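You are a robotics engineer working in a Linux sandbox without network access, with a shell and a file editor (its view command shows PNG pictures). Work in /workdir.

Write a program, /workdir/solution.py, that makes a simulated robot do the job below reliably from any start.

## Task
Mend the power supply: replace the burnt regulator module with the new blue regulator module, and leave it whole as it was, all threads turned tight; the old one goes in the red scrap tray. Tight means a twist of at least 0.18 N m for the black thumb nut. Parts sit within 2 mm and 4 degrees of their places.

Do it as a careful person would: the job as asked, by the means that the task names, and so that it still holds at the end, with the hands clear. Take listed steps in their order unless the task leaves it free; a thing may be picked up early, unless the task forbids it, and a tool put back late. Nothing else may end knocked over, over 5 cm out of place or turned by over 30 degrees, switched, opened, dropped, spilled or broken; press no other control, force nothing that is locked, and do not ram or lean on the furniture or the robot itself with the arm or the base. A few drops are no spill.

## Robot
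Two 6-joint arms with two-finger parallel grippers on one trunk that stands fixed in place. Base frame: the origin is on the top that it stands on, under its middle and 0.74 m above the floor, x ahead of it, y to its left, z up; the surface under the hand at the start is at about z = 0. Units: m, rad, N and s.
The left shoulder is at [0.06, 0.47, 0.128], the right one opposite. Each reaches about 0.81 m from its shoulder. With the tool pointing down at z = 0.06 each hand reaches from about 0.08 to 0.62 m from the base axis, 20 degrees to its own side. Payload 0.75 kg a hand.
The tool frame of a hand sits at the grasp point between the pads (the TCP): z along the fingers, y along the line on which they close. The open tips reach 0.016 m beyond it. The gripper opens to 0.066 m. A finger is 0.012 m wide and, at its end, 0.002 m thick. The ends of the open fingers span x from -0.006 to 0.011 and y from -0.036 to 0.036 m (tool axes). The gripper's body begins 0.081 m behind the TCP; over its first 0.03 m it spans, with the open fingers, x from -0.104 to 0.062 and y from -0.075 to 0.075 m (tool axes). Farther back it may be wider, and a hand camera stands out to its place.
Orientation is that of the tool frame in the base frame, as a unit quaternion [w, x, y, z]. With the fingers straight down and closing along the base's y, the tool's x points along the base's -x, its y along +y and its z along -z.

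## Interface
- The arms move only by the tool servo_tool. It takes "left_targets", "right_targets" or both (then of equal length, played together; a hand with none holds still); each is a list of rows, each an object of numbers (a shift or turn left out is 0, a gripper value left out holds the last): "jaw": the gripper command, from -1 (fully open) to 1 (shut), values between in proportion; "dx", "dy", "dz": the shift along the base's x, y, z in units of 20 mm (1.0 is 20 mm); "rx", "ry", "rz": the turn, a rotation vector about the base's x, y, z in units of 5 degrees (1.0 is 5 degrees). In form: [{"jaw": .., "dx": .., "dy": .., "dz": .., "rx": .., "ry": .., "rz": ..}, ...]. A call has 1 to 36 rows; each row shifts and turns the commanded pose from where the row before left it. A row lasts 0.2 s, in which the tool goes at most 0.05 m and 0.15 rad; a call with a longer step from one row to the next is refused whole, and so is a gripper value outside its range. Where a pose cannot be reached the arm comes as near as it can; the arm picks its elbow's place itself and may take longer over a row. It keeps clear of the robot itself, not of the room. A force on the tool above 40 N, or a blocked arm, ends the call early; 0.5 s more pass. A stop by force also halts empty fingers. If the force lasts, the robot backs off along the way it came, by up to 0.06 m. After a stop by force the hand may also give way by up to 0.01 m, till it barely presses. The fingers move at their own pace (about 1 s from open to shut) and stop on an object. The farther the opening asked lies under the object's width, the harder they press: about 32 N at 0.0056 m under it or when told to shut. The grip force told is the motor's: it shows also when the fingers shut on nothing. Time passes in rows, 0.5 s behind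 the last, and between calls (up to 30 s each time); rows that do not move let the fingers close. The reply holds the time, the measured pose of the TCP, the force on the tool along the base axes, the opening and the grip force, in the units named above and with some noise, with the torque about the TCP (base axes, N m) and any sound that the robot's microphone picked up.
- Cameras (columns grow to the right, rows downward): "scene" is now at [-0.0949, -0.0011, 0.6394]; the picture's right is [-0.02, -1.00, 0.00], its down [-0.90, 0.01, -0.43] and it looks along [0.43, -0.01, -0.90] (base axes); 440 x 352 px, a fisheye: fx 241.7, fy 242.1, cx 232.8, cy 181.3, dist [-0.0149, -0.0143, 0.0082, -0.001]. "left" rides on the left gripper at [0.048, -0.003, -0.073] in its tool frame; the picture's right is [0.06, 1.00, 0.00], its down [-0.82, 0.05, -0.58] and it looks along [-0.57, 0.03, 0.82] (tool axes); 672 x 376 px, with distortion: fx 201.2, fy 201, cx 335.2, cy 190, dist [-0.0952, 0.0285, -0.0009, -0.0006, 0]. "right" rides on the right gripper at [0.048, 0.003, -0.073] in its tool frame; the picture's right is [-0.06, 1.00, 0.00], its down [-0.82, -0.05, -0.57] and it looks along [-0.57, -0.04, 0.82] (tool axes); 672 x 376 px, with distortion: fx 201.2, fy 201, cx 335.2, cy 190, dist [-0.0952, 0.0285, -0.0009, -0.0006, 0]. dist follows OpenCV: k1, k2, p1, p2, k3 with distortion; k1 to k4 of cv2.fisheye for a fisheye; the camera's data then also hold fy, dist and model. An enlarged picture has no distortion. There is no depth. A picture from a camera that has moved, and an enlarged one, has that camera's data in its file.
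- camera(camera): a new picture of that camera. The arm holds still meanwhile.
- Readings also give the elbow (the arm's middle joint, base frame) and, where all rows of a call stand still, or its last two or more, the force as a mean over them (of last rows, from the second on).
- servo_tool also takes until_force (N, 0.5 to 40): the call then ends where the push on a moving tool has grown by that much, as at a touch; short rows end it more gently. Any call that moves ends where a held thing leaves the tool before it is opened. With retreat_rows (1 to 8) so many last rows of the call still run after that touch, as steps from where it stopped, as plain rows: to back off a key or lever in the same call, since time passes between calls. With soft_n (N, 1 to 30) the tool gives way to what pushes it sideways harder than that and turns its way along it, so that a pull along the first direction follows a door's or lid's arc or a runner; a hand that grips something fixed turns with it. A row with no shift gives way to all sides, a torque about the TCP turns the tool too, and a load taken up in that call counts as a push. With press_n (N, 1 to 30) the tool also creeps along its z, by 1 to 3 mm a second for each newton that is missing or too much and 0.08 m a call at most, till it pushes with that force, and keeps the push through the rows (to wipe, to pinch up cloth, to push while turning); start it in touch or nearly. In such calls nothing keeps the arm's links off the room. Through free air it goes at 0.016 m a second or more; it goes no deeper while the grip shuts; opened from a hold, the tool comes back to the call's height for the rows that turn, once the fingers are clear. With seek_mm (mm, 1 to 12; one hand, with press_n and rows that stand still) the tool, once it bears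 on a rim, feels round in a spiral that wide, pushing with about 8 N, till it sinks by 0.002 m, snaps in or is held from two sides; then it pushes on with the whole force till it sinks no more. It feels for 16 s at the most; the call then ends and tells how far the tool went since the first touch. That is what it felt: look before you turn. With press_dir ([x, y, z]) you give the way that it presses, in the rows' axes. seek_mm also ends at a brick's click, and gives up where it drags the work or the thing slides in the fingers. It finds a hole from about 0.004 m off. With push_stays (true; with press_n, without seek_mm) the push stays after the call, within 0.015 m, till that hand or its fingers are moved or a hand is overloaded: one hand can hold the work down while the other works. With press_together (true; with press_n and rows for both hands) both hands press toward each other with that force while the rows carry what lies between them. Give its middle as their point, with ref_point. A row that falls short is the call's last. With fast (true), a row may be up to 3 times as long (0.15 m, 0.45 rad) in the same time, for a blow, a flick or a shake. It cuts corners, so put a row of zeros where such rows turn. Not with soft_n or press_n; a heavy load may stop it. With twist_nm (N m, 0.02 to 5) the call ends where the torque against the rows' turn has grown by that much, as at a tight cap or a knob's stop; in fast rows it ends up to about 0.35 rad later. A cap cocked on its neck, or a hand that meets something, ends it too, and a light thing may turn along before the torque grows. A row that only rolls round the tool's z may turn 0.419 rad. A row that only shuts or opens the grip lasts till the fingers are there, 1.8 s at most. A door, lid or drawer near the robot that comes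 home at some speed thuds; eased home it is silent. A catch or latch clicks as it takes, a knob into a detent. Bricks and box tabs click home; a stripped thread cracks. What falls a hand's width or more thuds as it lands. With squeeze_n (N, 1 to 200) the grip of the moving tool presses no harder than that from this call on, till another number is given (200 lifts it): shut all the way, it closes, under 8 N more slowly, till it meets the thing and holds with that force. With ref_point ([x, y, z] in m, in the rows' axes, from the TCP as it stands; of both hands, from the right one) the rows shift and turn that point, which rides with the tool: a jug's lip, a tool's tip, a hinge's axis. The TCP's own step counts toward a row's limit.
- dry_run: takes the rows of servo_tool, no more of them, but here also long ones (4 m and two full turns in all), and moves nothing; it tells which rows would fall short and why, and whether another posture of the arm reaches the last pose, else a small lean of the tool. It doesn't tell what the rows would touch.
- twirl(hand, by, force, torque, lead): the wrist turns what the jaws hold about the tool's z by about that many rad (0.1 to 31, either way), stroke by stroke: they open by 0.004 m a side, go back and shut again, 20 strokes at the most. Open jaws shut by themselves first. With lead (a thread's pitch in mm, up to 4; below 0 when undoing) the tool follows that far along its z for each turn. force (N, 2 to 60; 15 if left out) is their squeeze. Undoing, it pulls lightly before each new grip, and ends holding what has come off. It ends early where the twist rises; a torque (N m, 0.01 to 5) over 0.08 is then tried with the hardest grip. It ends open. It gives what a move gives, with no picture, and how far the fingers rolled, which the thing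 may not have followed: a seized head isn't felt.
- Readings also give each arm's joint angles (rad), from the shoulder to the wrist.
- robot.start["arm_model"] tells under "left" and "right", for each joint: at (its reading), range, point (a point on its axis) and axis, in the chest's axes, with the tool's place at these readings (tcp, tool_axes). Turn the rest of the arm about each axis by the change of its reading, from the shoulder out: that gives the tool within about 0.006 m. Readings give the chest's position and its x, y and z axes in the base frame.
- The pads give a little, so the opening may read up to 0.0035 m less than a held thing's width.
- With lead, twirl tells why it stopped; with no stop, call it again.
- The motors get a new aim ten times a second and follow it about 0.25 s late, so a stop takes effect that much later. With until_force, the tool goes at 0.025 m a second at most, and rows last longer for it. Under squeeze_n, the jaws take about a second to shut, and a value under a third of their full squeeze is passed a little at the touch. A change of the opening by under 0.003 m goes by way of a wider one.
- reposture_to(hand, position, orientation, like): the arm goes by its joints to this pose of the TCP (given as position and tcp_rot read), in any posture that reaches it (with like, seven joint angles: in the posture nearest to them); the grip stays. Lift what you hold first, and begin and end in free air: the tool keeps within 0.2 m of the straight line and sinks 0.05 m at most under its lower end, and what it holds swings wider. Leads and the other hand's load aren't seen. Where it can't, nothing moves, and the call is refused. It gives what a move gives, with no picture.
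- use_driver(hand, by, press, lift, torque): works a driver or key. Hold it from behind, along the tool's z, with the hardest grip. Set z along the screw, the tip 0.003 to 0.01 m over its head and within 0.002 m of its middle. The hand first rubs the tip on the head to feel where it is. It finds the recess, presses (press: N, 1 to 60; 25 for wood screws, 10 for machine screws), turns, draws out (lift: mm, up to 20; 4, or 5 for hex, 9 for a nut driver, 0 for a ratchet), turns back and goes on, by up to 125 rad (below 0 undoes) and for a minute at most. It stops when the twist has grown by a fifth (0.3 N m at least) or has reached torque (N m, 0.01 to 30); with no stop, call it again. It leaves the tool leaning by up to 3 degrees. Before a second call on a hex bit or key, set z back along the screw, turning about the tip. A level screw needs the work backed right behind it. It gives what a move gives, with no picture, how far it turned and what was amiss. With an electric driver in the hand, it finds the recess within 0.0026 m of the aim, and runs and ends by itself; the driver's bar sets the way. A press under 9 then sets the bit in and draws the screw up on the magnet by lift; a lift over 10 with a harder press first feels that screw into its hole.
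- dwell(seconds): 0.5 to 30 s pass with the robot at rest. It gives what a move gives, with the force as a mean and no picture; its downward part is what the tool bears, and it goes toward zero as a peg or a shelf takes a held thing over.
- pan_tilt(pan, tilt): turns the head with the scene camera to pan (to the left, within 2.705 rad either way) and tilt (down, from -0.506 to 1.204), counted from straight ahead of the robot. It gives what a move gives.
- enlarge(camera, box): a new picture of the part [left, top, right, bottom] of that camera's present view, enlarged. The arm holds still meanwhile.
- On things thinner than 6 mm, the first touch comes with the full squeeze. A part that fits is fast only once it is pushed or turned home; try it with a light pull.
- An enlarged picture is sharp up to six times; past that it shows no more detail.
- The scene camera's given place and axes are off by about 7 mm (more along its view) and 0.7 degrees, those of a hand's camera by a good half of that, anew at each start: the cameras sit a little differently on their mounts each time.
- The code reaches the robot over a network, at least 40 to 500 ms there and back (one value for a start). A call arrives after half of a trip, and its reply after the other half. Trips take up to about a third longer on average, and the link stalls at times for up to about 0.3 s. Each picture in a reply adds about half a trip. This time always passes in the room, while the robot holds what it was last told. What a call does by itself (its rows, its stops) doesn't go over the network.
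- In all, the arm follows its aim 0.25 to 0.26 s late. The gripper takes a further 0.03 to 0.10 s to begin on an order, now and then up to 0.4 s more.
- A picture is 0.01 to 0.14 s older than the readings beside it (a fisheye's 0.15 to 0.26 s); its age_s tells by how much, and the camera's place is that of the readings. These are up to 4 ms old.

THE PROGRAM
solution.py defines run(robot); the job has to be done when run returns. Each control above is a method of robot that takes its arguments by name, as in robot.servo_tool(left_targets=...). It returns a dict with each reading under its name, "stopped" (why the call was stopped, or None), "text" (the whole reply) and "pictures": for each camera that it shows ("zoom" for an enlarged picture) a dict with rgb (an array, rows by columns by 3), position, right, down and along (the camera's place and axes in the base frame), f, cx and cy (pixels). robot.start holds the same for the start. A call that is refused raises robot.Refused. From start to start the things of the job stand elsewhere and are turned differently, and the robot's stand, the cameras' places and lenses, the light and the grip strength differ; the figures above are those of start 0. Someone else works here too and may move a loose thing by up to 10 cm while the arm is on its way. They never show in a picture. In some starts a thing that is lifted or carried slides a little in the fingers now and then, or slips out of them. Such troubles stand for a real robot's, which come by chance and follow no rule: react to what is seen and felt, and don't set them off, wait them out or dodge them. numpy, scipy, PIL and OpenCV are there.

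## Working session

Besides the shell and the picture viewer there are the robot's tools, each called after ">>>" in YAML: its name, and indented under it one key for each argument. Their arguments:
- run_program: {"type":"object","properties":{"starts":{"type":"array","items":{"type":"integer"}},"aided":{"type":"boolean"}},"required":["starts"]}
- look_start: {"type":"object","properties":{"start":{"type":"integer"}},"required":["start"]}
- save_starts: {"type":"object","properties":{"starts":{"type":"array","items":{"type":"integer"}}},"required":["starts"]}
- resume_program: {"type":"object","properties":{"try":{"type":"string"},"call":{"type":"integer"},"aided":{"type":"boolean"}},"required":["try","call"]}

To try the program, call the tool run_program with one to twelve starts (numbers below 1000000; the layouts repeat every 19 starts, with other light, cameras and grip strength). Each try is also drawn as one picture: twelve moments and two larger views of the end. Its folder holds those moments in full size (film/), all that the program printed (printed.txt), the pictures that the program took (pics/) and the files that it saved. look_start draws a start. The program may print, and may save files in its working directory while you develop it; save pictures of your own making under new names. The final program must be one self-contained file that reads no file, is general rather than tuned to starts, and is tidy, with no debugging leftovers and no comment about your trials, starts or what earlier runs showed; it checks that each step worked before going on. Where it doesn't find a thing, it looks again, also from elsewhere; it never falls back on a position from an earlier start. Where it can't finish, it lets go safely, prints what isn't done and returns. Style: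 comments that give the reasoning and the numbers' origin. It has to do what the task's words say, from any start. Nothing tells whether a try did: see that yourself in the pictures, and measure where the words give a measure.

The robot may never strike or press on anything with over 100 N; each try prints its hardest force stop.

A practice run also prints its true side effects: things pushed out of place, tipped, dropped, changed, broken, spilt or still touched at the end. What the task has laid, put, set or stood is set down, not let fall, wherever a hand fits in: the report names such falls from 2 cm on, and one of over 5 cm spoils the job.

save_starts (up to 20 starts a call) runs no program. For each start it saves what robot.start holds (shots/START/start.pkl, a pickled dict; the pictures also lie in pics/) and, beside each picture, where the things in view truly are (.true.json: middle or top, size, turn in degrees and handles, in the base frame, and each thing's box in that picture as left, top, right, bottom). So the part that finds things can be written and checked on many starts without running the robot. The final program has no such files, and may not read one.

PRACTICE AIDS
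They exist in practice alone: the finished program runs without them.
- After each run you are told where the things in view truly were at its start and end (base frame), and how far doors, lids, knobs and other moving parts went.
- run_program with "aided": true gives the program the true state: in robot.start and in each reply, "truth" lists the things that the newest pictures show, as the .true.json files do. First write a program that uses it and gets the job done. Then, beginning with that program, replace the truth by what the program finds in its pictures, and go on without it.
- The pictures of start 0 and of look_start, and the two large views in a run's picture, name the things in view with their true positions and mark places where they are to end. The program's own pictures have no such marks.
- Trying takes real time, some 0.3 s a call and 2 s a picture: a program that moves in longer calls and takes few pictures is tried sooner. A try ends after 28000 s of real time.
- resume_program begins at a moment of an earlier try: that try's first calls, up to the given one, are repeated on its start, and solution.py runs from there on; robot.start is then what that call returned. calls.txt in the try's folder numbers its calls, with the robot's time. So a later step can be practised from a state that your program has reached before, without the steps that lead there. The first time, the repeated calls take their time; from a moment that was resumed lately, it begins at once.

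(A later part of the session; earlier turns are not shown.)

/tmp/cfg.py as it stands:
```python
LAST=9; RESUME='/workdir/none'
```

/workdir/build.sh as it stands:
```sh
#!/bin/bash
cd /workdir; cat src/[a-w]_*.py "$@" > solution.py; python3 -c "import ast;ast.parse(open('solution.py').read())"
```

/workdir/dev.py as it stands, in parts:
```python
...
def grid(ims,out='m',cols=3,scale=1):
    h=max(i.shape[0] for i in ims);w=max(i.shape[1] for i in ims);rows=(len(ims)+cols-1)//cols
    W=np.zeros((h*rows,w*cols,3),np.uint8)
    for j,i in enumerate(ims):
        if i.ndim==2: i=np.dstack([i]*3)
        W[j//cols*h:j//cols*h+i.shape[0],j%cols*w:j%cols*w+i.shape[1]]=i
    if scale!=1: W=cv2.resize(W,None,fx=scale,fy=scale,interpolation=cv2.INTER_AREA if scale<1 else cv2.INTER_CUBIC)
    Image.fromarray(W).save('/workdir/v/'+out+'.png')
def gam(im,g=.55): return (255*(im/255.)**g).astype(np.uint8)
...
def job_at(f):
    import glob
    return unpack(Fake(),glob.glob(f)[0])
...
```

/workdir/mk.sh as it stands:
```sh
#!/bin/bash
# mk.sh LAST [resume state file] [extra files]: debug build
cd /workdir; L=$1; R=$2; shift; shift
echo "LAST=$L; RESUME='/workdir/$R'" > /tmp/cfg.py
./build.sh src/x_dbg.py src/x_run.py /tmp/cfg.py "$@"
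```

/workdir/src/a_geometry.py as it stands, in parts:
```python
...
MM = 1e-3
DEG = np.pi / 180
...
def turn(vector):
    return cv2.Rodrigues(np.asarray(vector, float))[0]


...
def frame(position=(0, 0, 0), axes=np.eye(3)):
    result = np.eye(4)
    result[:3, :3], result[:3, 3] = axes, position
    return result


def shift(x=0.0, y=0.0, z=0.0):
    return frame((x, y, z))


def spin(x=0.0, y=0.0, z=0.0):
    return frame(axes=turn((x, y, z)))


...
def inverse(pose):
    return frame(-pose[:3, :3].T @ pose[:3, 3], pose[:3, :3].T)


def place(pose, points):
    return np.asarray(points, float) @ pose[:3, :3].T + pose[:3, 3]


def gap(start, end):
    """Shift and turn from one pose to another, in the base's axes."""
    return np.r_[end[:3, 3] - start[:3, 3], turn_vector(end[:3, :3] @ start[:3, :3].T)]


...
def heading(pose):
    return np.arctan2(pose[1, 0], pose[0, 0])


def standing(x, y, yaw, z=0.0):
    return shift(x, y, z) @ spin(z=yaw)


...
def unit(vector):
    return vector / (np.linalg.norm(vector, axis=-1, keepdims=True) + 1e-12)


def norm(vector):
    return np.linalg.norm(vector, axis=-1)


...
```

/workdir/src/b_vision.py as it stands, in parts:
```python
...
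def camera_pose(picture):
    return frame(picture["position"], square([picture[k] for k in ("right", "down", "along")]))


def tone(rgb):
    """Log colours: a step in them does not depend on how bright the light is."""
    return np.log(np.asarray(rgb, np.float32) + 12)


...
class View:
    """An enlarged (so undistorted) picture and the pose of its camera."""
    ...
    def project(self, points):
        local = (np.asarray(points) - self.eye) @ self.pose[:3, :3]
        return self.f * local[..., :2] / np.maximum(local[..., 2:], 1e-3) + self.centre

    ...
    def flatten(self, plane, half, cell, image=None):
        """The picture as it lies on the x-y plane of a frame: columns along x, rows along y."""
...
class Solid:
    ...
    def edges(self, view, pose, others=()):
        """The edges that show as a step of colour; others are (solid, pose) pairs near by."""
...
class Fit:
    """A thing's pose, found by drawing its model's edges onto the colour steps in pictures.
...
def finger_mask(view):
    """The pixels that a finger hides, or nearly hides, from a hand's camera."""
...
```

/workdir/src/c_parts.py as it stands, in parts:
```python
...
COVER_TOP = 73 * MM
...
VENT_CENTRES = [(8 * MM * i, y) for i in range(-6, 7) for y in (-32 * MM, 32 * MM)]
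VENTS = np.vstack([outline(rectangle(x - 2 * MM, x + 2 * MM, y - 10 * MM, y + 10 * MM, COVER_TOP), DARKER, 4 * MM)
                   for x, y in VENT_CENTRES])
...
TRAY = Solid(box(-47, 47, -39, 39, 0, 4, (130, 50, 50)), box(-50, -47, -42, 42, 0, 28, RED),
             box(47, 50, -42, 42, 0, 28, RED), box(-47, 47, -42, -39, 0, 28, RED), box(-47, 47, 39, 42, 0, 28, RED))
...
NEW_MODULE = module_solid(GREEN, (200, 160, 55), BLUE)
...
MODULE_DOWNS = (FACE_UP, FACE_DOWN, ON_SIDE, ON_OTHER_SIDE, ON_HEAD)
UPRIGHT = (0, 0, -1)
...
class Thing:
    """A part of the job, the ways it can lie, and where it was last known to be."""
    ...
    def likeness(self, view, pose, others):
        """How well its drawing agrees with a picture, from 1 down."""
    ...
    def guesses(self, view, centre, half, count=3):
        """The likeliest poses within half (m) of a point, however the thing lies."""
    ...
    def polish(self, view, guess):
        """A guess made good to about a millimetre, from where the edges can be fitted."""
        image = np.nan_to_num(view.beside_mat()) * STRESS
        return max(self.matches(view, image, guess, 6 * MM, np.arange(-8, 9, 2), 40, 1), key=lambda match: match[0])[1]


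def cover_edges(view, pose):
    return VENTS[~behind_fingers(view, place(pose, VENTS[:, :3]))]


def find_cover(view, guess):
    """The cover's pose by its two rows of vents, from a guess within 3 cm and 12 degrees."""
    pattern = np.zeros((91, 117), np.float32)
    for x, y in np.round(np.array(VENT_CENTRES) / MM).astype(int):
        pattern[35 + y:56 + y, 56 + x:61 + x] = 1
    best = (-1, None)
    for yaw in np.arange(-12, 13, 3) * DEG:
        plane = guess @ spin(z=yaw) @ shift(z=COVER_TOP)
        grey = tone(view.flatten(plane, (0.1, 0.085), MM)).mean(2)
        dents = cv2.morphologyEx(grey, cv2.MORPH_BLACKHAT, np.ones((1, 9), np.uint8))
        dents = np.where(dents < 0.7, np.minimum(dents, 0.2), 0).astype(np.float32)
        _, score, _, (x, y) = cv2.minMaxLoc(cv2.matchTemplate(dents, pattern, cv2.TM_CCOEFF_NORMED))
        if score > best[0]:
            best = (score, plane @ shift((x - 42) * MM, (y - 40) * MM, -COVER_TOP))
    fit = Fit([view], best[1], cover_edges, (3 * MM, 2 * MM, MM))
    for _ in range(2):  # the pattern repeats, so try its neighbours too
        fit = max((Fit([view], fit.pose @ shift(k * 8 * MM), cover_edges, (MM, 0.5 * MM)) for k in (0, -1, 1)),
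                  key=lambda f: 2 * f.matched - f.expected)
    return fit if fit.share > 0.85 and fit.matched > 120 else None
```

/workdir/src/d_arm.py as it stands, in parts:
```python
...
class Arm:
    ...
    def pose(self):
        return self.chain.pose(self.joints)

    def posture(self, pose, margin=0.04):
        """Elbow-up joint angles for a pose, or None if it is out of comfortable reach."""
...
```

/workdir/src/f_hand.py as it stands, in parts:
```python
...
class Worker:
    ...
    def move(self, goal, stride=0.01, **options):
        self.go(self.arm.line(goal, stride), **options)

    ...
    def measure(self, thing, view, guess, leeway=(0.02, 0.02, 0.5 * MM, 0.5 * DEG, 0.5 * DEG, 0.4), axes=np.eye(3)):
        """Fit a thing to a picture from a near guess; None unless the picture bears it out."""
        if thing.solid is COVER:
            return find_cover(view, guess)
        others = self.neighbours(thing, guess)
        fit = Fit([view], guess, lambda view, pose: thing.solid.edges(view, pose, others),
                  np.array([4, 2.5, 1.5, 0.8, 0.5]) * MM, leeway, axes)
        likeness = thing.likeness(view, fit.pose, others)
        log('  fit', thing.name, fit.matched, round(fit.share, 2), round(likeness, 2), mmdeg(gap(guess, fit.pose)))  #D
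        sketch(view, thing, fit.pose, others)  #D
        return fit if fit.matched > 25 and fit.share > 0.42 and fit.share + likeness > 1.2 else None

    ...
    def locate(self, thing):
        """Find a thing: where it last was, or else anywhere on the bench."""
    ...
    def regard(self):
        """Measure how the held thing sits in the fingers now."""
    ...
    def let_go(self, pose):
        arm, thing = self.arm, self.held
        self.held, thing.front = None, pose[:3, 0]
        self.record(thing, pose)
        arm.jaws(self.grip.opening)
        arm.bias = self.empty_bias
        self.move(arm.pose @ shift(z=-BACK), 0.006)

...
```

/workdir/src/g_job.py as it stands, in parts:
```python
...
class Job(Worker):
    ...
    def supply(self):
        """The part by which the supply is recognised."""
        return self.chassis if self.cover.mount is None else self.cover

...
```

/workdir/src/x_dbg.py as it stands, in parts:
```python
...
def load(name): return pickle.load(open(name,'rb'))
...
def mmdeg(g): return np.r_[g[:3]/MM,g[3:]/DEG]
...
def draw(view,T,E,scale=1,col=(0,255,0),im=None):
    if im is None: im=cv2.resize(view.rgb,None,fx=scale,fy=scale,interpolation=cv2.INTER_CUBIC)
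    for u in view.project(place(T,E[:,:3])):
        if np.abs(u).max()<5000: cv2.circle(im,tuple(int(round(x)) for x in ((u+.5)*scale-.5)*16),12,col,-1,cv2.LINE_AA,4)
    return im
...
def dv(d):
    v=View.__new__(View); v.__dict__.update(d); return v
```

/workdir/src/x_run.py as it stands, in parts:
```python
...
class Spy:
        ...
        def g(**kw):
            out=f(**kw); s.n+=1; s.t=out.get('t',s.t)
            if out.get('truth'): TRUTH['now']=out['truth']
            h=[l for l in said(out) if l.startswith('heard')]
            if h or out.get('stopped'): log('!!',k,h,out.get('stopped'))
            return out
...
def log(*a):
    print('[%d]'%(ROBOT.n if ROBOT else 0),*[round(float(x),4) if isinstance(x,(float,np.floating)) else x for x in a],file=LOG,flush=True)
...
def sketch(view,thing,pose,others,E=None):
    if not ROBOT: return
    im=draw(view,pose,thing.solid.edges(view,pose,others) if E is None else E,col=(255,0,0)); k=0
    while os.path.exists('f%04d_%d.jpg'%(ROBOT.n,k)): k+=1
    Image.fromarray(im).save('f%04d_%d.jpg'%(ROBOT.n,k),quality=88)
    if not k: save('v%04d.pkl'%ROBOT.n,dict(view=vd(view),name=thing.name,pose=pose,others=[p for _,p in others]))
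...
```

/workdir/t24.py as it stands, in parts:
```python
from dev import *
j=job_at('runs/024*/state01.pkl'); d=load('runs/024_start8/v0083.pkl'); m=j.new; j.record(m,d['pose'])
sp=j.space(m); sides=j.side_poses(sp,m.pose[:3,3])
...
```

```bash
cd /workdir && ./L 026 36 | grep -v travel | head -70
```

```text
[70] survey 10
[70] truth the cover [321.3 69.14 52.5 ] off [ 7.3 9.14 -0.5 ] yaw -56.0
[70] candidate the scrap tray 0.95 [428.98 337.2 14. ]
[73] fit the scrap tray 211 0.58 0.94 [ 3.33 -1.6 -0.08 0.01 0.09 1.34]
[73] fit the scrap tray 211 0.58 0.94 [ 0.24 0.06 -0.07 0.01 0.09 -0.66]
[73] truth the scrap tray [432.33 335.6 13.92] off [ 2.33 10.6 -0.08] yaw 133.0
[73] candidate the new module 0.83 [399.57 211.32 10.2 ]
[76] fit the new module 87 0.21 0.6 [-2.28 3.6 -0.09 -0.02 0.05 -2.8 ]
[76] fit the new module 268 0.6 0.84 [-0.26 -0.53 -0.04 0.01 0.02 0.99]
[76] truth the new module [398.71 219.08 10.15] off [ 3.71 10.08 0.15] yaw -114.0
[76] ===== 1 bring the supply within reach 132.7 cpu 16.6108
[79] truth the cover [321.64 68.82 52.48] off [ 7.64 8.82 -0.52] yaw -56.0
[79] slide [-22.58 4.4 0. 0. 0.02 17. ] 1
[83] Traceback (most recent call last):
 File "solution.py", line 1754, in run
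 try: PERFORM(job,step)
 ~~~~~~~^^^^^^^^^^
 File "solution.py", line 1758, in <lambda>
 PERFORM=lambda job,step: step()
 ~~~~^^
 File "solution.py", line 1439, in align_supply
 self.slide_supply(aim)
 ~~~~~~~~~~~~~~~~~^^^^^
 File "solution.py", line 1457, in slide_supply
 self.reach_for(supply, grip)
 ~~~~~~~~~~~~~~^^^^^^^^^^^^^^
 File "solution.py", line 1226, in reach_for
 self.confirm(landmark or thing)
 ~~~~~~~~~~~~^^^^^^^^^^^^^^^^^^^
 File "solution.py", line 1205, in confirm
 raise Trouble(f"{thing.name} is not where it was")
<run_path>.Trouble: the cover is not where it was
```

```bash
cd /workdir && ls runs/026_start0/pics | tail -4; cp runs/026_start0/pics/$(ls runs/026_start0/pics | grep png | tail -1) v/m.png
```

```text
097_zoom.json
097_zoom.png
102_zoom.json
102_zoom.png
```

View /workdir/v/m.png

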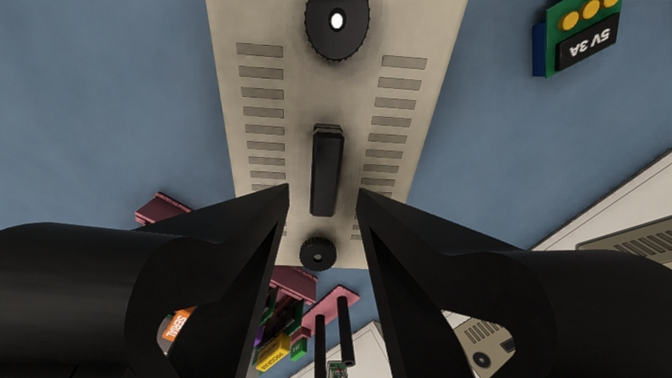

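```bash
cd /workdir && cat >> dev.py <<'E'
def view_from(job,png,opening):
    import json,glob
    png=glob.glob(png)[0]; d=json.load(open(png[:-3]+'json')); d['rgb']=np.array(Image.open(png).convert('RGB')); a=job.arm
    tool=camera_pose(d)@inverse(a.told_mount); z=a.zero; a.zero=z*0; q=a.posture(tool,-1); a.zero=z; T=a.chain.pose(q+z)
    return View(d,T@a.mount,T,q,opening)
E
cat > t26.py <<'E'
from dev import *
j=job_at('runs/026*/state01.pkl'); v=view_from(j,'runs/026*/pics/102_zoom.png',.0284); g=j.cover.pose
print(v.f,find_cover(v,g))
for r in ((3*MM,2*MM,MM),(MM,.5*MM)):
  for k in (0,-1,1):
    f=Fit([v],g@shift(k*8*MM),cover_edges,r); print(k,f.matched,f.expected,mmdeg(gap(g,f.pose)))
grid([draw(v,g,cover_edges(v,g),2)],cols=1)
E
python3 t26.py
```

```text
231.0 None
0 189 189 [-0.35  0.01 -0.25  0.17  0.19 -0.03]
-1 187 211 [-4.98  6.7  -0.23  0.24  0.27 -0.03]
1 165 168 [ 4.22 -6.65 -0.25  0.11  0.15 -0.03]
0 189 189 [-0.38  0.02 -0.24  0.17  0.21 -0.03]
-1 187 211 [-4.99  6.69 -0.22  0.23  0.28 -0.03]
1 165 168 [ 4.21 -6.64 -0.25  0.12  0.16 -0.03]
```

View /workdir/v/m.png

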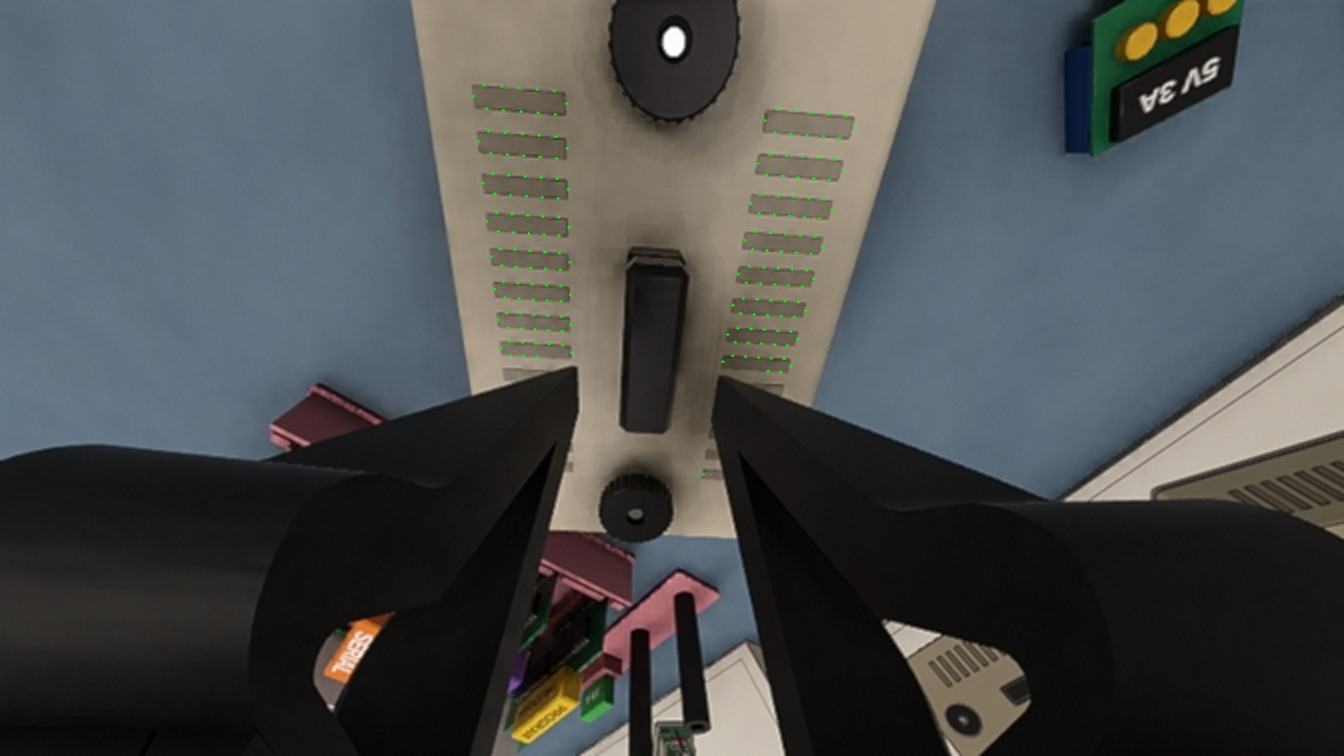

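```bash
cd /workdir && python3 - <<'E'
p='/workdir/src/c_parts.py'; s=open(p).read()
def rep(a,b):
    global s
    assert s.count(a)==1,a
    s=s.replace(a,b)
rep('''    best = (-1, None)
    for yaw in np.arange(-12, 13, 3) * DEG:
        plane = guess @ spin(z=yaw) @ shift(z=COVER_TOP)
        grey = tone(view.flatten(plane, (0.1, 0.085), MM)).mean(2)
        dents = cv2.morphologyEx(grey, cv2.MORPH_BLACKHAT, np.ones((1, 9), np.uint8))
        dents = np.where(dents < 0.7, np.minimum(dents, 0.2), 0).astype(np.float32)
''','''    best, image = (-1, None), np.where(finger_mask(view), 0, tone(view.rgb).mean(2))
    for yaw in np.arange(-12, 13, 3) * DEG:
        plane = guess @ spin(z=yaw) @ shift(z=COVER_TOP)
        grey = view.flatten(plane, (0.1, 0.085), MM, image)
        dents = cv2.morphologyEx(grey, cv2.MORPH_BLACKHAT, np.ones((1, 9), np.uint8))
        dents = np.where(dents < 0.7, np.minimum(dents, 0.2), 0).astype(np.float32)
''')
rep('''    fit = Fit([view], best[1], cover_edges, (3 * MM, 2 * MM, MM))
    for _ in range(2):  # the pattern repeats, so try its neighbours too
        fit = max((Fit([view], fit.pose @ shift(k * 8 * MM), cover_edges, (MM, 0.5 * MM)) for k in (0, -1, 1)),
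                  key=lambda f: 2 * f.matched - f.expected)
    return fit if fit.share > 0.85 and fit.matched > 120 else None
''','''
    def fit_from(starts, *reaches):
        fits = [Fit([view], start, cover_edges, np.array(reaches) * MM) for start in starts]
        return max(fits, key=lambda fit: 2 * fit.matched - fit.expected)

    fit = fit_from((best[1], guess), 3, 2, 1)
    for _ in range(2):  # the pattern repeats, so try its neighbours too
        fit = fit_from([fit.pose @ shift(k * 8 * MM) for k in (0, -1, 1)], 1, 0.5)
    return fit if fit.share > 0.85 and fit.matched > 100 else None
''')
open(p,'w').write(s)
p='/workdir/src/f_hand.py'; s=open(p).read()
rep('''            return find_cover(view, guess)
''','''            fit = find_cover(view, guess)
            log('  fit cover', fit and (fit.matched, fit.expected, mmdeg(gap(guess, fit.pose))))  #D
            sketch(view, thing, fit.pose if fit else guess, [], VENTS)  #D
            return fit
''')
open(p,'w').write(s)
E
python3 t26.py | head -1; ./mk.sh 9 runs/026_start0/state01.pkl
```

```text
231.0 <dev.Fit object at 0x7f11351056d0>
```

>>> resume_program:
  try: "026_start0"
  call: 76
  aided: true

```text
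start 0: the program crashed; ended at 131 s after 0 calls; force stops 0; side effects: none; picture: runs/027_start0/film.png
truly, at the start (base frame, m): power supply chassis middle [0.314, 0.06, 0.042], turned -56.0 degrees; power supply cover middle [0.314, 0.06, 0.053], turned -56.0 degrees; blue regulator module middle [0.395, 0.209, 0.01], turned -114.0 degrees; black thumb nut middle [0.282, 0.109, 0.079], turned -56.0 degrees; black thumb nut middle [0.346, 0.012, 0.079], turned -56.0 degrees; red scrap tray top [0.43, 0.325, 0.004], turned -47.0 degrees; serial card middle [0.298, -0.127, 0.044], turned -90.0 degrees; video card middle [0.266, -0.127, 0.044], turned -90.0 degrees; processor card middle [0.33, -0.127, 0.044], turned -90.0 degrees; memory card middle [0.234, -0.127, 0.044], turned -90.0 degrees; sound card middle [0.362, -0.127, 0.044], turned -90.0 degrees; program card middle [0.394, -0.127, 0.044], turned -90.0 degrees; pink card holder middle [0.315, -0.127, 0.018], turned -90.0 degrees; spacer sleeve middle [0.452, -0.077, 0.046], turned 90.0 degrees; red scrap tray middle [0.43, 0.325, 0.014], turned 133.0 degrees; spacer sleeve middle [0.452, -0.123, 0.046], turned 90.0 degrees
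truly, at the end (base frame, m): power supply chassis middle [0.314, 0.06, 0.042], turned -56.0 degrees; power supply cover middle [0.314, 0.06, 0.053], turned -56.0 degrees; blue regulator module middle [0.395, 0.209, 0.01], turned -114.0 degrees; black thumb nut middle [0.282, 0.109, 0.079], turned -56.0 degrees; black thumb nut middle [0.346, 0.012, 0.079], turned -56.0 degrees; red scrap tray top [0.43, 0.325, 0.004], turned -47.0 degrees; pink module holder middle [0.285, 0.266, 0.011], turned -90.0 degrees; red scrap tray middle [0.43, 0.325, 0.014], turned 133.0 degrees; power supply leaflet middle [0.654, 0.173, 0.133], turned -83.0 degrees; holding bar middle [0.34, -0.422, 0.018], turned -90.0 degrees; pink bar rest middle [0.34, -0.422, 0.007], turned -90.0 degrees; spacer sleeve middle [0.452, -0.077, 0.046], turned 90.0 degrees; program card middle [0.394, -0.127, 0.044], turned -90.0 degrees; sound card middle [0.362, -0.127, 0.044], turned -90.0 degrees; spacer sleeve middle [0.452, -0.123, 0.046], turned 90.0 degrees; processor card middle [0.33, -0.127, 0.044], turned -90.0 degrees
Traceback (most recent call last):
  File "solution.py", line 1757, in run
    if 'arm_model' in robot.start: job=Job(robot); job.start0={k:v for k,v in robot.start.items() if k!='truth'}
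                                       ~~~^^^^^^^
  File "solution.py", line 1354, in __init__
    super().__init__(robot, [self.chassis, self.cover, self.tray, self.new, self.old, *self.nuts])
    ~~~~~~~~~~~~~~~~^^^^^^^^^^^^^^^^^^^^^^^^^^^^^^^^^^^^^^^^^^^^^^^^^^^^^^^^^^^^^^^^^^^^^^^^^^^^^^
  File "solution.py", line 947, in __init__
    self.arm = Arm(robot, "left")
               ~~~^^^^^^^^^^^^^^^
  File "solution.py", line 563, in __init__
    self.lens = start["pictures"][side]
                ~~~~~~~~~~~~~~~~~^^^^^^
KeyError: 'left'
```

```bash
cd /workdir && ./L 027 36 | grep -v travel | head -90
```

```text
(no output)
```

```bash
cd /workdir && sed -i "s/if 'arm_model' in robot.start: job=Job/if 'left' in robot.start['pictures'] and 'right' in robot.start['pictures'] and robot.start.get('t',1)==0: job=Job/" src/x_run.py && ./mk.sh 9 runs/026_start0/state01.pkl
```

```text
(no output)
```

>>> resume_program:
  try: "026_start0"
  call: 76
  aided: true

```text
start 0: the program ran to its end; ended at 176 s after 29 calls; force stops 0; side effects: none; picture: runs/028_start0/film.png
truly, at the start (base frame, m): power supply chassis middle [0.314, 0.06, 0.042], turned -56.0 degrees; power supply cover middle [0.314, 0.06, 0.053], turned -56.0 degrees; blue regulator module middle [0.395, 0.209, 0.01], turned -114.0 degrees; black thumb nut middle [0.282, 0.109, 0.079], turned -56.0 degrees; black thumb nut middle [0.346, 0.012, 0.079], turned -56.0 degrees; red scrap tray top [0.43, 0.325, 0.004], turned -47.0 degrees; serial card middle [0.298, -0.127, 0.044], turned -90.0 degrees; video card middle [0.266, -0.127, 0.044], turned -90.0 degrees; processor card middle [0.33, -0.127, 0.044], turned -90.0 degrees; memory card middle [0.234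, -0.127, 0.044], turned -90.0 degrees; sound card middle [0.362, -0.127, 0.044], turned -90.0 degrees; program card middle [0.394, -0.127, 0.044], turned -90.0 degrees; pink card holder middle [0.315, -0.127, 0.018], turned -90.0 degrees; spacer sleeve middle [0.452, -0.077, 0.046], turned 90.0 degrees; red scrap tray middle [0.43, 0.325, 0.014], turned 133.0 degrees; spacer sleeve middle [0.452, -0.123, 0.046], turned 90.0 degrees
truly, at the end (base frame, m): power supply chassis middle [0.302, 0.068, 0.042], turned -47.0 degrees; power supply cover middle [0.302, 0.068, 0.053], turned -47.0 degrees; blue regulator module middle [0.395, 0.209, 0.01], turned -114.0 degrees; black thumb nut middle [0.262, 0.11, 0.079], turned -47.0 degrees; black thumb nut middle [0.342, 0.026, 0.079], turned -47.0 degrees; red scrap tray top [0.43, 0.325, 0.004], turned -47.0 degrees; serial card middle [0.298, -0.127, 0.044], turned -90.0 degrees; processor card middle [0.33, -0.127, 0.044], turned -90.0 degrees; video card middle [0.266, -0.127, 0.044], turned -90.0 degrees; sound card middle [0.362, -0.127, 0.044], turned -90.0 degrees; memory card middle [0.234, -0.127, 0.044], turned -90.0 degrees; spacer sleeve middle [0.452, -0.077, 0.046], turned 90.0 degrees; program card middle [0.394, -0.127, 0.044], turned -90.0 degrees; pink card holder middle [0.315, -0.127, 0.018], turned -90.0 degrees; pink module holder middle [0.285, 0.266, 0.011], turned -90.0 degrees; spacer sleeve middle [0.452, -0.123, 0.046], turned 90.0 degrees
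FAILED 1 bring the supply within reach 105 Trouble('the cover is not where it was')
```

```bash
cd /workdir && ./L 028 36 | grep -v travel | head -90
```

```text
[76] ===== 1 bring the supply within reach 0 cpu 0.4283
[79] fit cover (312, 312, [ 0.2 , -0.32, -0.17, -0.05, -0. , -0.02]))
[79] truth the cover [321.5 68.86 52.33] off [ 7.5 8.86 -0.67] yaw -56.0
[79] slide [-22.57 4.4 0. -0. 0.02 17. ] 1
[83] fit cover (188, 188, [-0.57, 0.57, -0.25, 0.25, 0.21, -0. ]))
[83] truth the cover [321.13 69.2 52.08] off [ 7.13 9.2 -0.92] yaw -56.0
[93] at [ 0.07 -0.92 0.91 0.03 0.07 -0.03]
[95] grasp the cover 0.0133 32.2
[96] sliding [-0.21 0.15 -0.17 0.25 0.21 0. ] [ -0.4 2.9 -15.8] 0.0133
[97] sliding [ 4.93 -0.38 -0.2 0.09 -0.3 -1.93] [ 10.2 -10.2 -3.1] 0.0138
[98] sliding [ 8.08 1.38 -0.12 0.14 -0.6 -1.7 ] [12.7 -9.9 -2.5] 0.0139
[99] sliding [ 9.38 2.59 -0.34 0.39 -0.74 -1.4 ] [ 11.9 -10.2 -1.1] 0.0142
[100] sliding [10.12 3.29 -0.28 0.7 -0.73 -1.6 ] [12.8 -8.1 -2.5] 0.0142
[101] truth the cover [310.35 77.74 52.5 ] off [ 8.35 9.74 -0.5 ] yaw -47.0
[105] fit cover None
[105] Traceback (most recent call last):
 File "solution.py", line 1761, in run
 try: PERFORM(job,step)
 ~~~~~~~^^^^^^^^^^
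 File "solution.py", line 1765, in <lambda>
 PERFORM=lambda job,step: step()
 ~~~~^^
 File "solution.py", line 1446, in align_supply
 self.slide_supply(aim)
 ~~~~~~~~~~~~~~~~~^^^^^
 File "solution.py", line 1473, in slide_supply
 self.confirm(supply, 0.015)
 ~~~~~~~~~~~~^^^^^^^^^^^^^^^
 File "solution.py", line 1212, in confirm
 raise Trouble(f"{thing.name} is not where it was")
<run_path>.Trouble: the cover is not where it was
```

```bash
cd /workdir && cat > t26.py <<'E'
from dev import *
d=load('runs/028_start0/v0105.pkl'); view=dv(d['view']); guess=d['pose']
pattern = np.zeros((91, 117), np.float32)
for x, y in np.round(np.array(VENT_CENTRES) / MM).astype(int): pattern[35 + y:56 + y, 56 + x:61 + x] = 1
image=np.where(finger_mask(view), 0, tone(view.rgb).mean(2)); ims=[]
for yaw in np.arange(-12, 13, 3) * DEG:
    plane = guess @ spin(z=yaw) @ shift(z=COVER_TOP)
    grey = view.flatten(plane, (0.1, 0.085), MM, image)
    dents = cv2.morphologyEx(grey, cv2.MORPH_BLACKHAT, np.ones((1, 9), np.uint8))
    dents = np.where(dents < 0.7, np.minimum(dents, 0.2), 0).astype(np.float32)
    _, score, _, (x, y) = cv2.minMaxLoc(cv2.matchTemplate(dents, pattern, cv2.TM_CCOEFF_NORMED))
    print(round(yaw/DEG),score,x-42,y-40); ims.append((dents*1200).astype(np.uint8))
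grid(ims,cols=5,scale=1.3)
E
python3 t26.py
```

```text
-12 0.4850844144821167 -35 -4
-9 0.3004682958126068 -30 -3
-6 0.5742611885070801 -39 -2
-3 0.3595025837421417 -40 0
0 0.43168866634368896 -35 1
3 0.38643765449523926 -35 2
6 0.2838314473628998 -39 3
9 0.33021900057792664 -39 4
12 0.18675848841667175 -39 5
```

View /workdir/v/m.png

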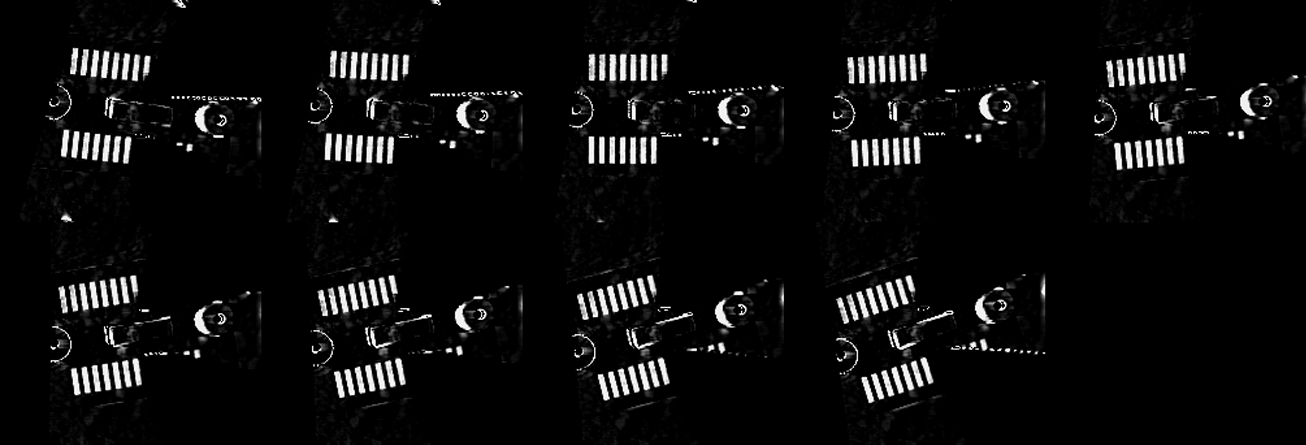

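```bash
cd /workdir && cat > R.py <<'E'
class Ed:
    def __init__(s,f): s.p='/workdir/src/'+f+'.py'; s.s=open(s.p).read()
    def __call__(s,a,b):
        assert a and s.s.count(a)==1,(s.s.count(a),a)
        s.s=s.s.replace(a,b); open(s.p,'w').write(s.s)
    def span(s,a,b,new):
        "replace from a up to (not including) b"
        assert s.s.count(a)==1,(s.s.count(a),a); i=s.s.index(a); j=s.s.index(b,i+1) if b else len(s.s)
        s.s=s.s[:i]+new+s.s[j:]; open(s.p,'w').write(s.s)
E
python3 - <<'E'
from R import Ed
r=Ed('c_parts')
r('''    for _ in range(2):  # the pattern repeats, so try its neighbours too
        fit = fit_from([fit.pose @ shift(k * 8 * MM) for k in (0, -1, 1)], 1, 0.5)
''','''    for span in (5, 1):  # the pattern repeats, so try its neighbours too
        fit = fit_from([fit.pose @ shift(k * 8 * MM) for k in range(-span, span + 1)], 1, 0.5)
''')
r=Ed('g_job')
r('''                # The supply lags behind the soft arm, so the aim lies a little farther on.
                aim = shift(*step + 0.008 * unit(step)) @ start @ spin(z=angle + 5 * DEG * np.sign(angle))
''','''                # The supply slides only roughly to its aim, so that lies a little farther on.
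                aim = shift(*step + 5 * MM * unit(step)) @ start @ spin(z=angle + 4 * DEG * np.sign(angle))
''')
r.span('''        for pose in poses:  # a light pull''','''    def restore_supply''','''        lead = np.zeros(6)  # how far the soft arm must be ahead of the supply to move it
        for _ in range(12):
            self.regard()
            left = gap(supply.pose, poses[-1])
            log('sliding', mmdeg(left), mmdeg(lead), self.arm.force, self.arm.opening)  #D
            if norm(left[:2]) < 4 * MM and abs(left[5]) < 3 * DEG:
                break
            step = 0.8 * left / max(1, norm(left[:2]) / 0.015, abs(left[5]) / (12 * DEG))
            tool = self.arm.pose
            aim = shift(*lead[:2] + step[:2], 4 * MM) @ frame(tool[:3, 3], turn((0, 0, step[5])) @ tool[:3, :3])
            aim[2, 3] = (start @ grip.pose)[2, 3] + 4 * MM  # a light pull upwards eases the friction
            self.move(aim, 0.003, free=False)
            lead = np.clip(gap(self.arm.pose, aim), -0.015, 0.015)
        reached = standing(*supply.pose[:2, 3], heading(supply.pose))
        self.move(reached @ grip.pose, 0.003, free=False)
        self.let_go(reached)
        self.locate(supply)
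        self.moved_by = self.moved_by @ inverse(start) @ self.chassis.pose

''')
E
./mk.sh 9 runs/026_start0/state01.pkl
```

```text
(no output)
```

>>> resume_program:
  try: "026_start0"
  call: 76
  aided: true

```text
start 0: the program ran to its end; ended at 195 s after 41 calls; force stops 0; side effects: none; picture: runs/029_start0/film.png
truly, at the start (base frame, m): power supply chassis middle [0.314, 0.06, 0.042], turned -56.0 degrees; power supply cover middle [0.314, 0.06, 0.053], turned -56.0 degrees; blue regulator module middle [0.395, 0.209, 0.01], turned -114.0 degrees; black thumb nut middle [0.282, 0.109, 0.079], turned -56.0 degrees; black thumb nut middle [0.346, 0.012, 0.079], turned -56.0 degrees; red scrap tray top [0.43, 0.325, 0.004], turned -47.0 degrees; serial card middle [0.298, -0.127, 0.044], turned -90.0 degrees; video card middle [0.266, -0.127, 0.044], turned -90.0 degrees; processor card middle [0.33, -0.127, 0.044], turned -90.0 degrees; memory card middle [0.234, -0.127, 0.044], turned -90.0 degrees; sound card middle [0.362, -0.127, 0.044], turned -90.0 degrees; program card middle [0.394, -0.127, 0.044], turned -90.0 degrees; pink card holder middle [0.315, -0.127, 0.018], turned -90.0 degrees; spacer sleeve middle [0.452, -0.077, 0.046], turned 90.0 degrees; red scrap tray middle [0.43, 0.325, 0.014], turned 133.0 degrees; spacer sleeve middle [0.452, -0.123, 0.046], turned 90.0 degrees
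truly, at the end (base frame, m): power supply chassis middle [0.292, 0.064, 0.042], turned -41.0 degrees; power supply cover middle [0.292, 0.064, 0.053], turned -41.0 degrees; blue regulator module middle [0.395, 0.209, 0.01], turned -114.0 degrees; black thumb nut middle [0.249, 0.103, 0.079], turned -41.0 degrees; black thumb nut middle [0.336, 0.026, 0.079], turned -41.0 degrees; red scrap tray top [0.43, 0.325, 0.004], turned -47.0 degrees; red scrap tray middle [0.43, 0.325, 0.014], turned 133.0 degrees; pink module holder middle [0.285, 0.266, 0.011], turned -90.0 degrees; power supply leaflet middle [0.654, 0.173, 0.133], turned -83.0 degrees; holding bar middle [0.34, -0.422, 0.018], turned -90.0 degrees; pink bar rest middle [0.34, -0.422, 0.007], turned -90.0 degrees; spacer sleeve middle [0.452, -0.077, 0.046], turned 90.0 degrees; spacer sleeve middle [0.452, -0.123, 0.046], turned 90.0 degrees; program card middle [0.394, -0.127, 0.044], turned -90.0 degrees; video card middle [0.266, -0.127, 0.044], turned -90.0 degrees; sound card middle [0.362, -0.127, 0.044], turned -90.0 degrees
FAILED 2 turn the new module 117 Trouble('the new module is not where it was')
```

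```bash
cd /workdir && ./L 029 93 | grep -v 'travel\|truth' | head -90
```

```text
[94] fit cover (162, 162, [-0.78, -0.54, -0.02, -0.12, 0.82, -4.94]))
[94] in hand the cover [ 0.23 0.07 -1.34 1.33 0.66 4.98]
[94] sliding [-15.21 -0.24 0.04 -0.44 -0.39 12.49] [-8.79 -2.08 5.74 -0.29 0.64 0.86] [ 9.8 -4.4 -1. ] 0.0141
[97] fit cover (160, 160, [-0.97, -1.81, 0.09, -1.07, 0.71, -1.37]))
[97] in hand the cover [ 0.07 0.11 -1.47 2.6 0.44 6.35]
[97] sliding [-4.23 -1.23 0.01 -0.24 -0.34 5.36] [-10.74 -4.09 5.52 -0.86 0.77 0.86] [13.5 -8.9 1. ] 0.0148
[100] fit cover (160, 160, [-0.86, -1.03, -0.05, -0.64, 0.6 , 0.62]))
[100] in hand the cover [-0.05 0.28 -1.41 3.47 0.55 5.73]
[100] sliding [ 2.29 -0.42 -0.07 -0.31 -0.29 1.19] [-7.77 -4.59 5.61 -0.69 0.6 0.86] [ 8.8 -4.7 -2.7] 0.0147
[107] fit cover (312, 312, [ 0.37, -0.24, 0.15, -0.05, 0.21, 0.08]))
[110] fit cover (312, 312, [-0.18, -0.08, -0.25, 0.04, 0.01, 0.02]))
[110] ===== 2 turn the new module 179.9 cpu 3.4474
[113] fit the new module 174 0.46 0.83 [-0.19 0.57 0.06 -0.01 -0.04 -0.18]
[113] fit the new module 172 0.46 0.84 [-0.04 0.18 0.07 -0.01 -0.05 -1.15]
[113] move 36 0.046 [-0.28 -0.65 -0.71] [-0.44 -0.41 -0.8 ] [0.16 0.15 0.02]
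[117] fit the new module 124 0.37 0.84 [ 0.17 0.83 -0.29 0.15 0.08 0.02]
[117] Traceback (most recent call last):
 File "solution.py", line 1770, in run
 try: PERFORM(job,step)
 ~~~~~~~^^^^^^^^^^
 File "solution.py", line 1774, in <lambda>
 PERFORM=lambda job,step: step()
 ~~~~^^
 File "solution.py", line 1549, in turn_new_module
 self.take(module, move[0])
 ~~~~~~~~~^^^^^^^^^^^^^^^^^
 File "solution.py", line 1252, in take
 self.reach_for(thing, grip)
 ~~~~~~~~~~~~~~^^^^^^^^^^^^^
 File "solution.py", line 1233, in reach_for
 self.confirm(landmark or thing)
 ~~~~~~~~~~~~^^^^^^^^^^^^^^^^^^^
 File "solution.py", line 1212, in confirm
 raise Trouble(f"{thing.name} is not where it was")
<run_path>.Trouble: the new module is not where it was
```

```bash
cd /workdir && ./F 029 113 117 && python3 - <<'E'
from dev import *
ims=[]
for f in ('029_start0/v0113','029_start0/v0117','026_start0/v0076','024_start8/v0083'):
    d=load('runs/%s.pkl'%f); v=dv(d['view']); p=d['pose']
    f=Fit([v],p,lambda v,p:NEW_MODULE.edges(v,p),np.array([4,2.5,1.5,.8,.5])*MM,(0.02, 0.02, 0.5 * MM, 0.5 * DEG, 0.5 * DEG, 0.4))
    if f.share<.3: p=Thing('',NEW_MODULE,MODULE_DOWNS).guesses(v,place(p,NEW_MODULE.middle),.03,1)[0][1]; p=Fit([v],p,lambda v,p:NEW_MODULE.edges(v,p),np.array([4,2.5,1.5,.8,.5])*MM,(0.02, 0.02, 0.5 * MM, 0.5 * DEG, 0.5 * DEG, 0.4)).pose
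    v.rgb=gam(v.rgb,.7); im=draw(v,p,NEW_MODULE.edges(v,p),2,(255,0,0)); c=(v.project(place(p,NEW_MODULE.middle))*2).astype(int); x=max(0,c[0]-330); y=min(max(0,c[1]-250),256); ims.append(im[y:y+500,x:x+660])
grid(ims,cols=2)
E
```

```text
(no output)
```

View /workdir/v/m.png

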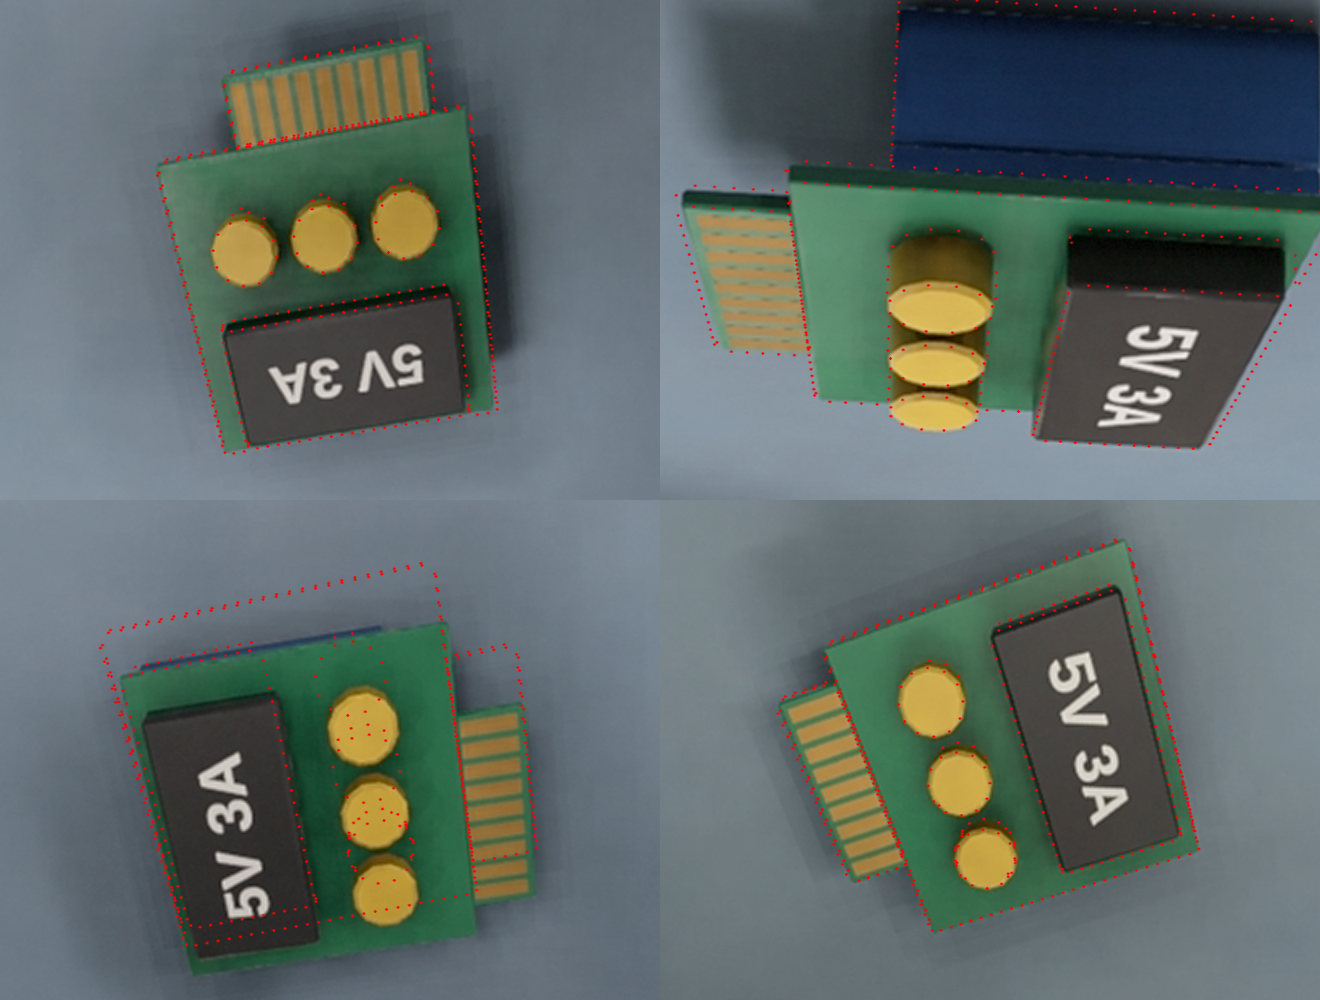

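```bash
cd /workdir && python3 - <<'E'
from R import Ed
r=Ed('b_vision')
r("self.matched += int(((np.abs(miss) < 1.6 * width) & (weight > 0.1)).sum())","self.matched += int(((np.abs(miss) < 0.7 * span) & (strength[best] > 0.2)).sum())")
E
cat > t27.py <<'E'
from dev import *
for f,S in [('029_start0/v0113',NEW_MODULE),('029_start0/v0117',NEW_MODULE),('026_start0/v0076',NEW_MODULE),('024_start8/v0083',NEW_MODULE),('025_start0/v0073',TRAY),('025_start0/v0076',TRAY),('025_start0/v0082',TRAY),('023_start8/v0083',TRAY),('023_start8/v0077',TRAY)]:
    d=load('runs/%s.pkl'%f); v=dv(d['view']); p=d['pose']; th=Thing('',S,MODULE_DOWNS if S is NEW_MODULE else (UPRIGHT,)); out=[]
    for p in (p,th.polish(v,th.guesses(v,place(p,S.middle),.03,1)[0][1])):
        f=Fit([v],p,lambda v,p:S.edges(v,p),np.array([4,2.5,1.5,.8,.5])*MM,(0.02, 0.02, 0.5 * MM, 0.5 * DEG, 0.5 * DEG, 0.4)); out+=[f.share,th.likeness(v,f.pose,[])]
    print(np.array(out))
E
python3 t27.py; ./mk.sh 9 runs/029_start0/state02.pkl
```

```text
[0.79 0.83 0.79 0.84]
[0.75 0.84 0.7  0.84]
[0.48 0.63 0.8  0.84]
[0.81 0.88 0.81 0.88]
[0.84 0.94 0.83 0.94]
[0.09 0.36 0.24 0.55]
[0.22 0.49 0.39 0.63]
[0.2  0.66 0.41 0.78]
[0.76 0.94 0.94 0.94]
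```

>>> resume_program:
  try: "029_start0"
  call: 110
  aided: true

```text
start 0: the program ran to its end; ended at 373 s after 113 calls; force stops 0; side effects: psu nut is still touched; picture: runs/030_start0/film.png
truly, at the start (base frame, m): power supply chassis middle [0.314, 0.06, 0.042], turned -56.0 degrees; power supply cover middle [0.314, 0.06, 0.053], turned -56.0 degrees; blue regulator module middle [0.395, 0.209, 0.01], turned -114.0 degrees; black thumb nut middle [0.282, 0.109, 0.079], turned -56.0 degrees; black thumb nut middle [0.346, 0.012, 0.079], turned -56.0 degrees; red scrap tray top [0.43, 0.325, 0.004], turned -47.0 degrees; serial card middle [0.298, -0.127, 0.044], turned -90.0 degrees; video card middle [0.266, -0.127, 0.044], turned -90.0 degrees; processor card middle [0.33, -0.127, 0.044], turned -90.0 degrees; memory card middle [0.234, -0.127, 0.044], turned -90.0 degrees; sound card middle [0.362, -0.127, 0.044], turned -90.0 degrees; program card middle [0.394, -0.127, 0.044], turned -90.0 degrees; pink card holder middle [0.315, -0.127, 0.018], turned -90.0 degrees; spacer sleeve middle [0.452, -0.077, 0.046], turned 90.0 degrees; red scrap tray middle [0.43, 0.325, 0.014], turned 133.0 degrees; spacer sleeve middle [0.452, -0.123, 0.046], turned 90.0 degrees
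truly, at the end (base frame, m): power supply chassis middle [0.291, 0.073, 0.042], turned -39.0 degrees; power supply cover middle [0.291, 0.073, 0.053], turned -39.0 degrees; blue regulator module middle [0.136, 0.154, 0.018], turned 43.0 degrees; black thumb nut middle [0.246, 0.109, 0.079], turned -38.0 degrees; black thumb nut middle [0.337, 0.036, 0.112], turned -5.0 degrees; red scrap tray top [0.43, 0.325, 0.004], turned -47.0 degrees; spacer sleeve middle [0.452, -0.077, 0.046], turned 90.0 degrees; processor card middle [0.33, -0.127, 0.044], turned -90.0 degrees; sound card middle [0.362, -0.127, 0.044], turned -90.0 degrees; serial card middle [0.298, -0.127, 0.044], turned -90.0 degrees; program card middle [0.394, -0.127, 0.044], turned -90.0 degrees; video card middle [0.266, -0.127, 0.044], turned -90.0 degrees; pink card holder middle [0.315, -0.127, 0.018], turned -90.0 degrees; memory card middle [0.234, -0.127, 0.044], turned -90.0 degrees; spacer sleeve middle [0.452, -0.123, 0.046], turned 90.0 degrees; pink peg holder middle [0.452, -0.127, 0.013], turned -90.0 degrees
FAILED 3 undo the first nut 223 Trouble('the cover is not where it was')
```

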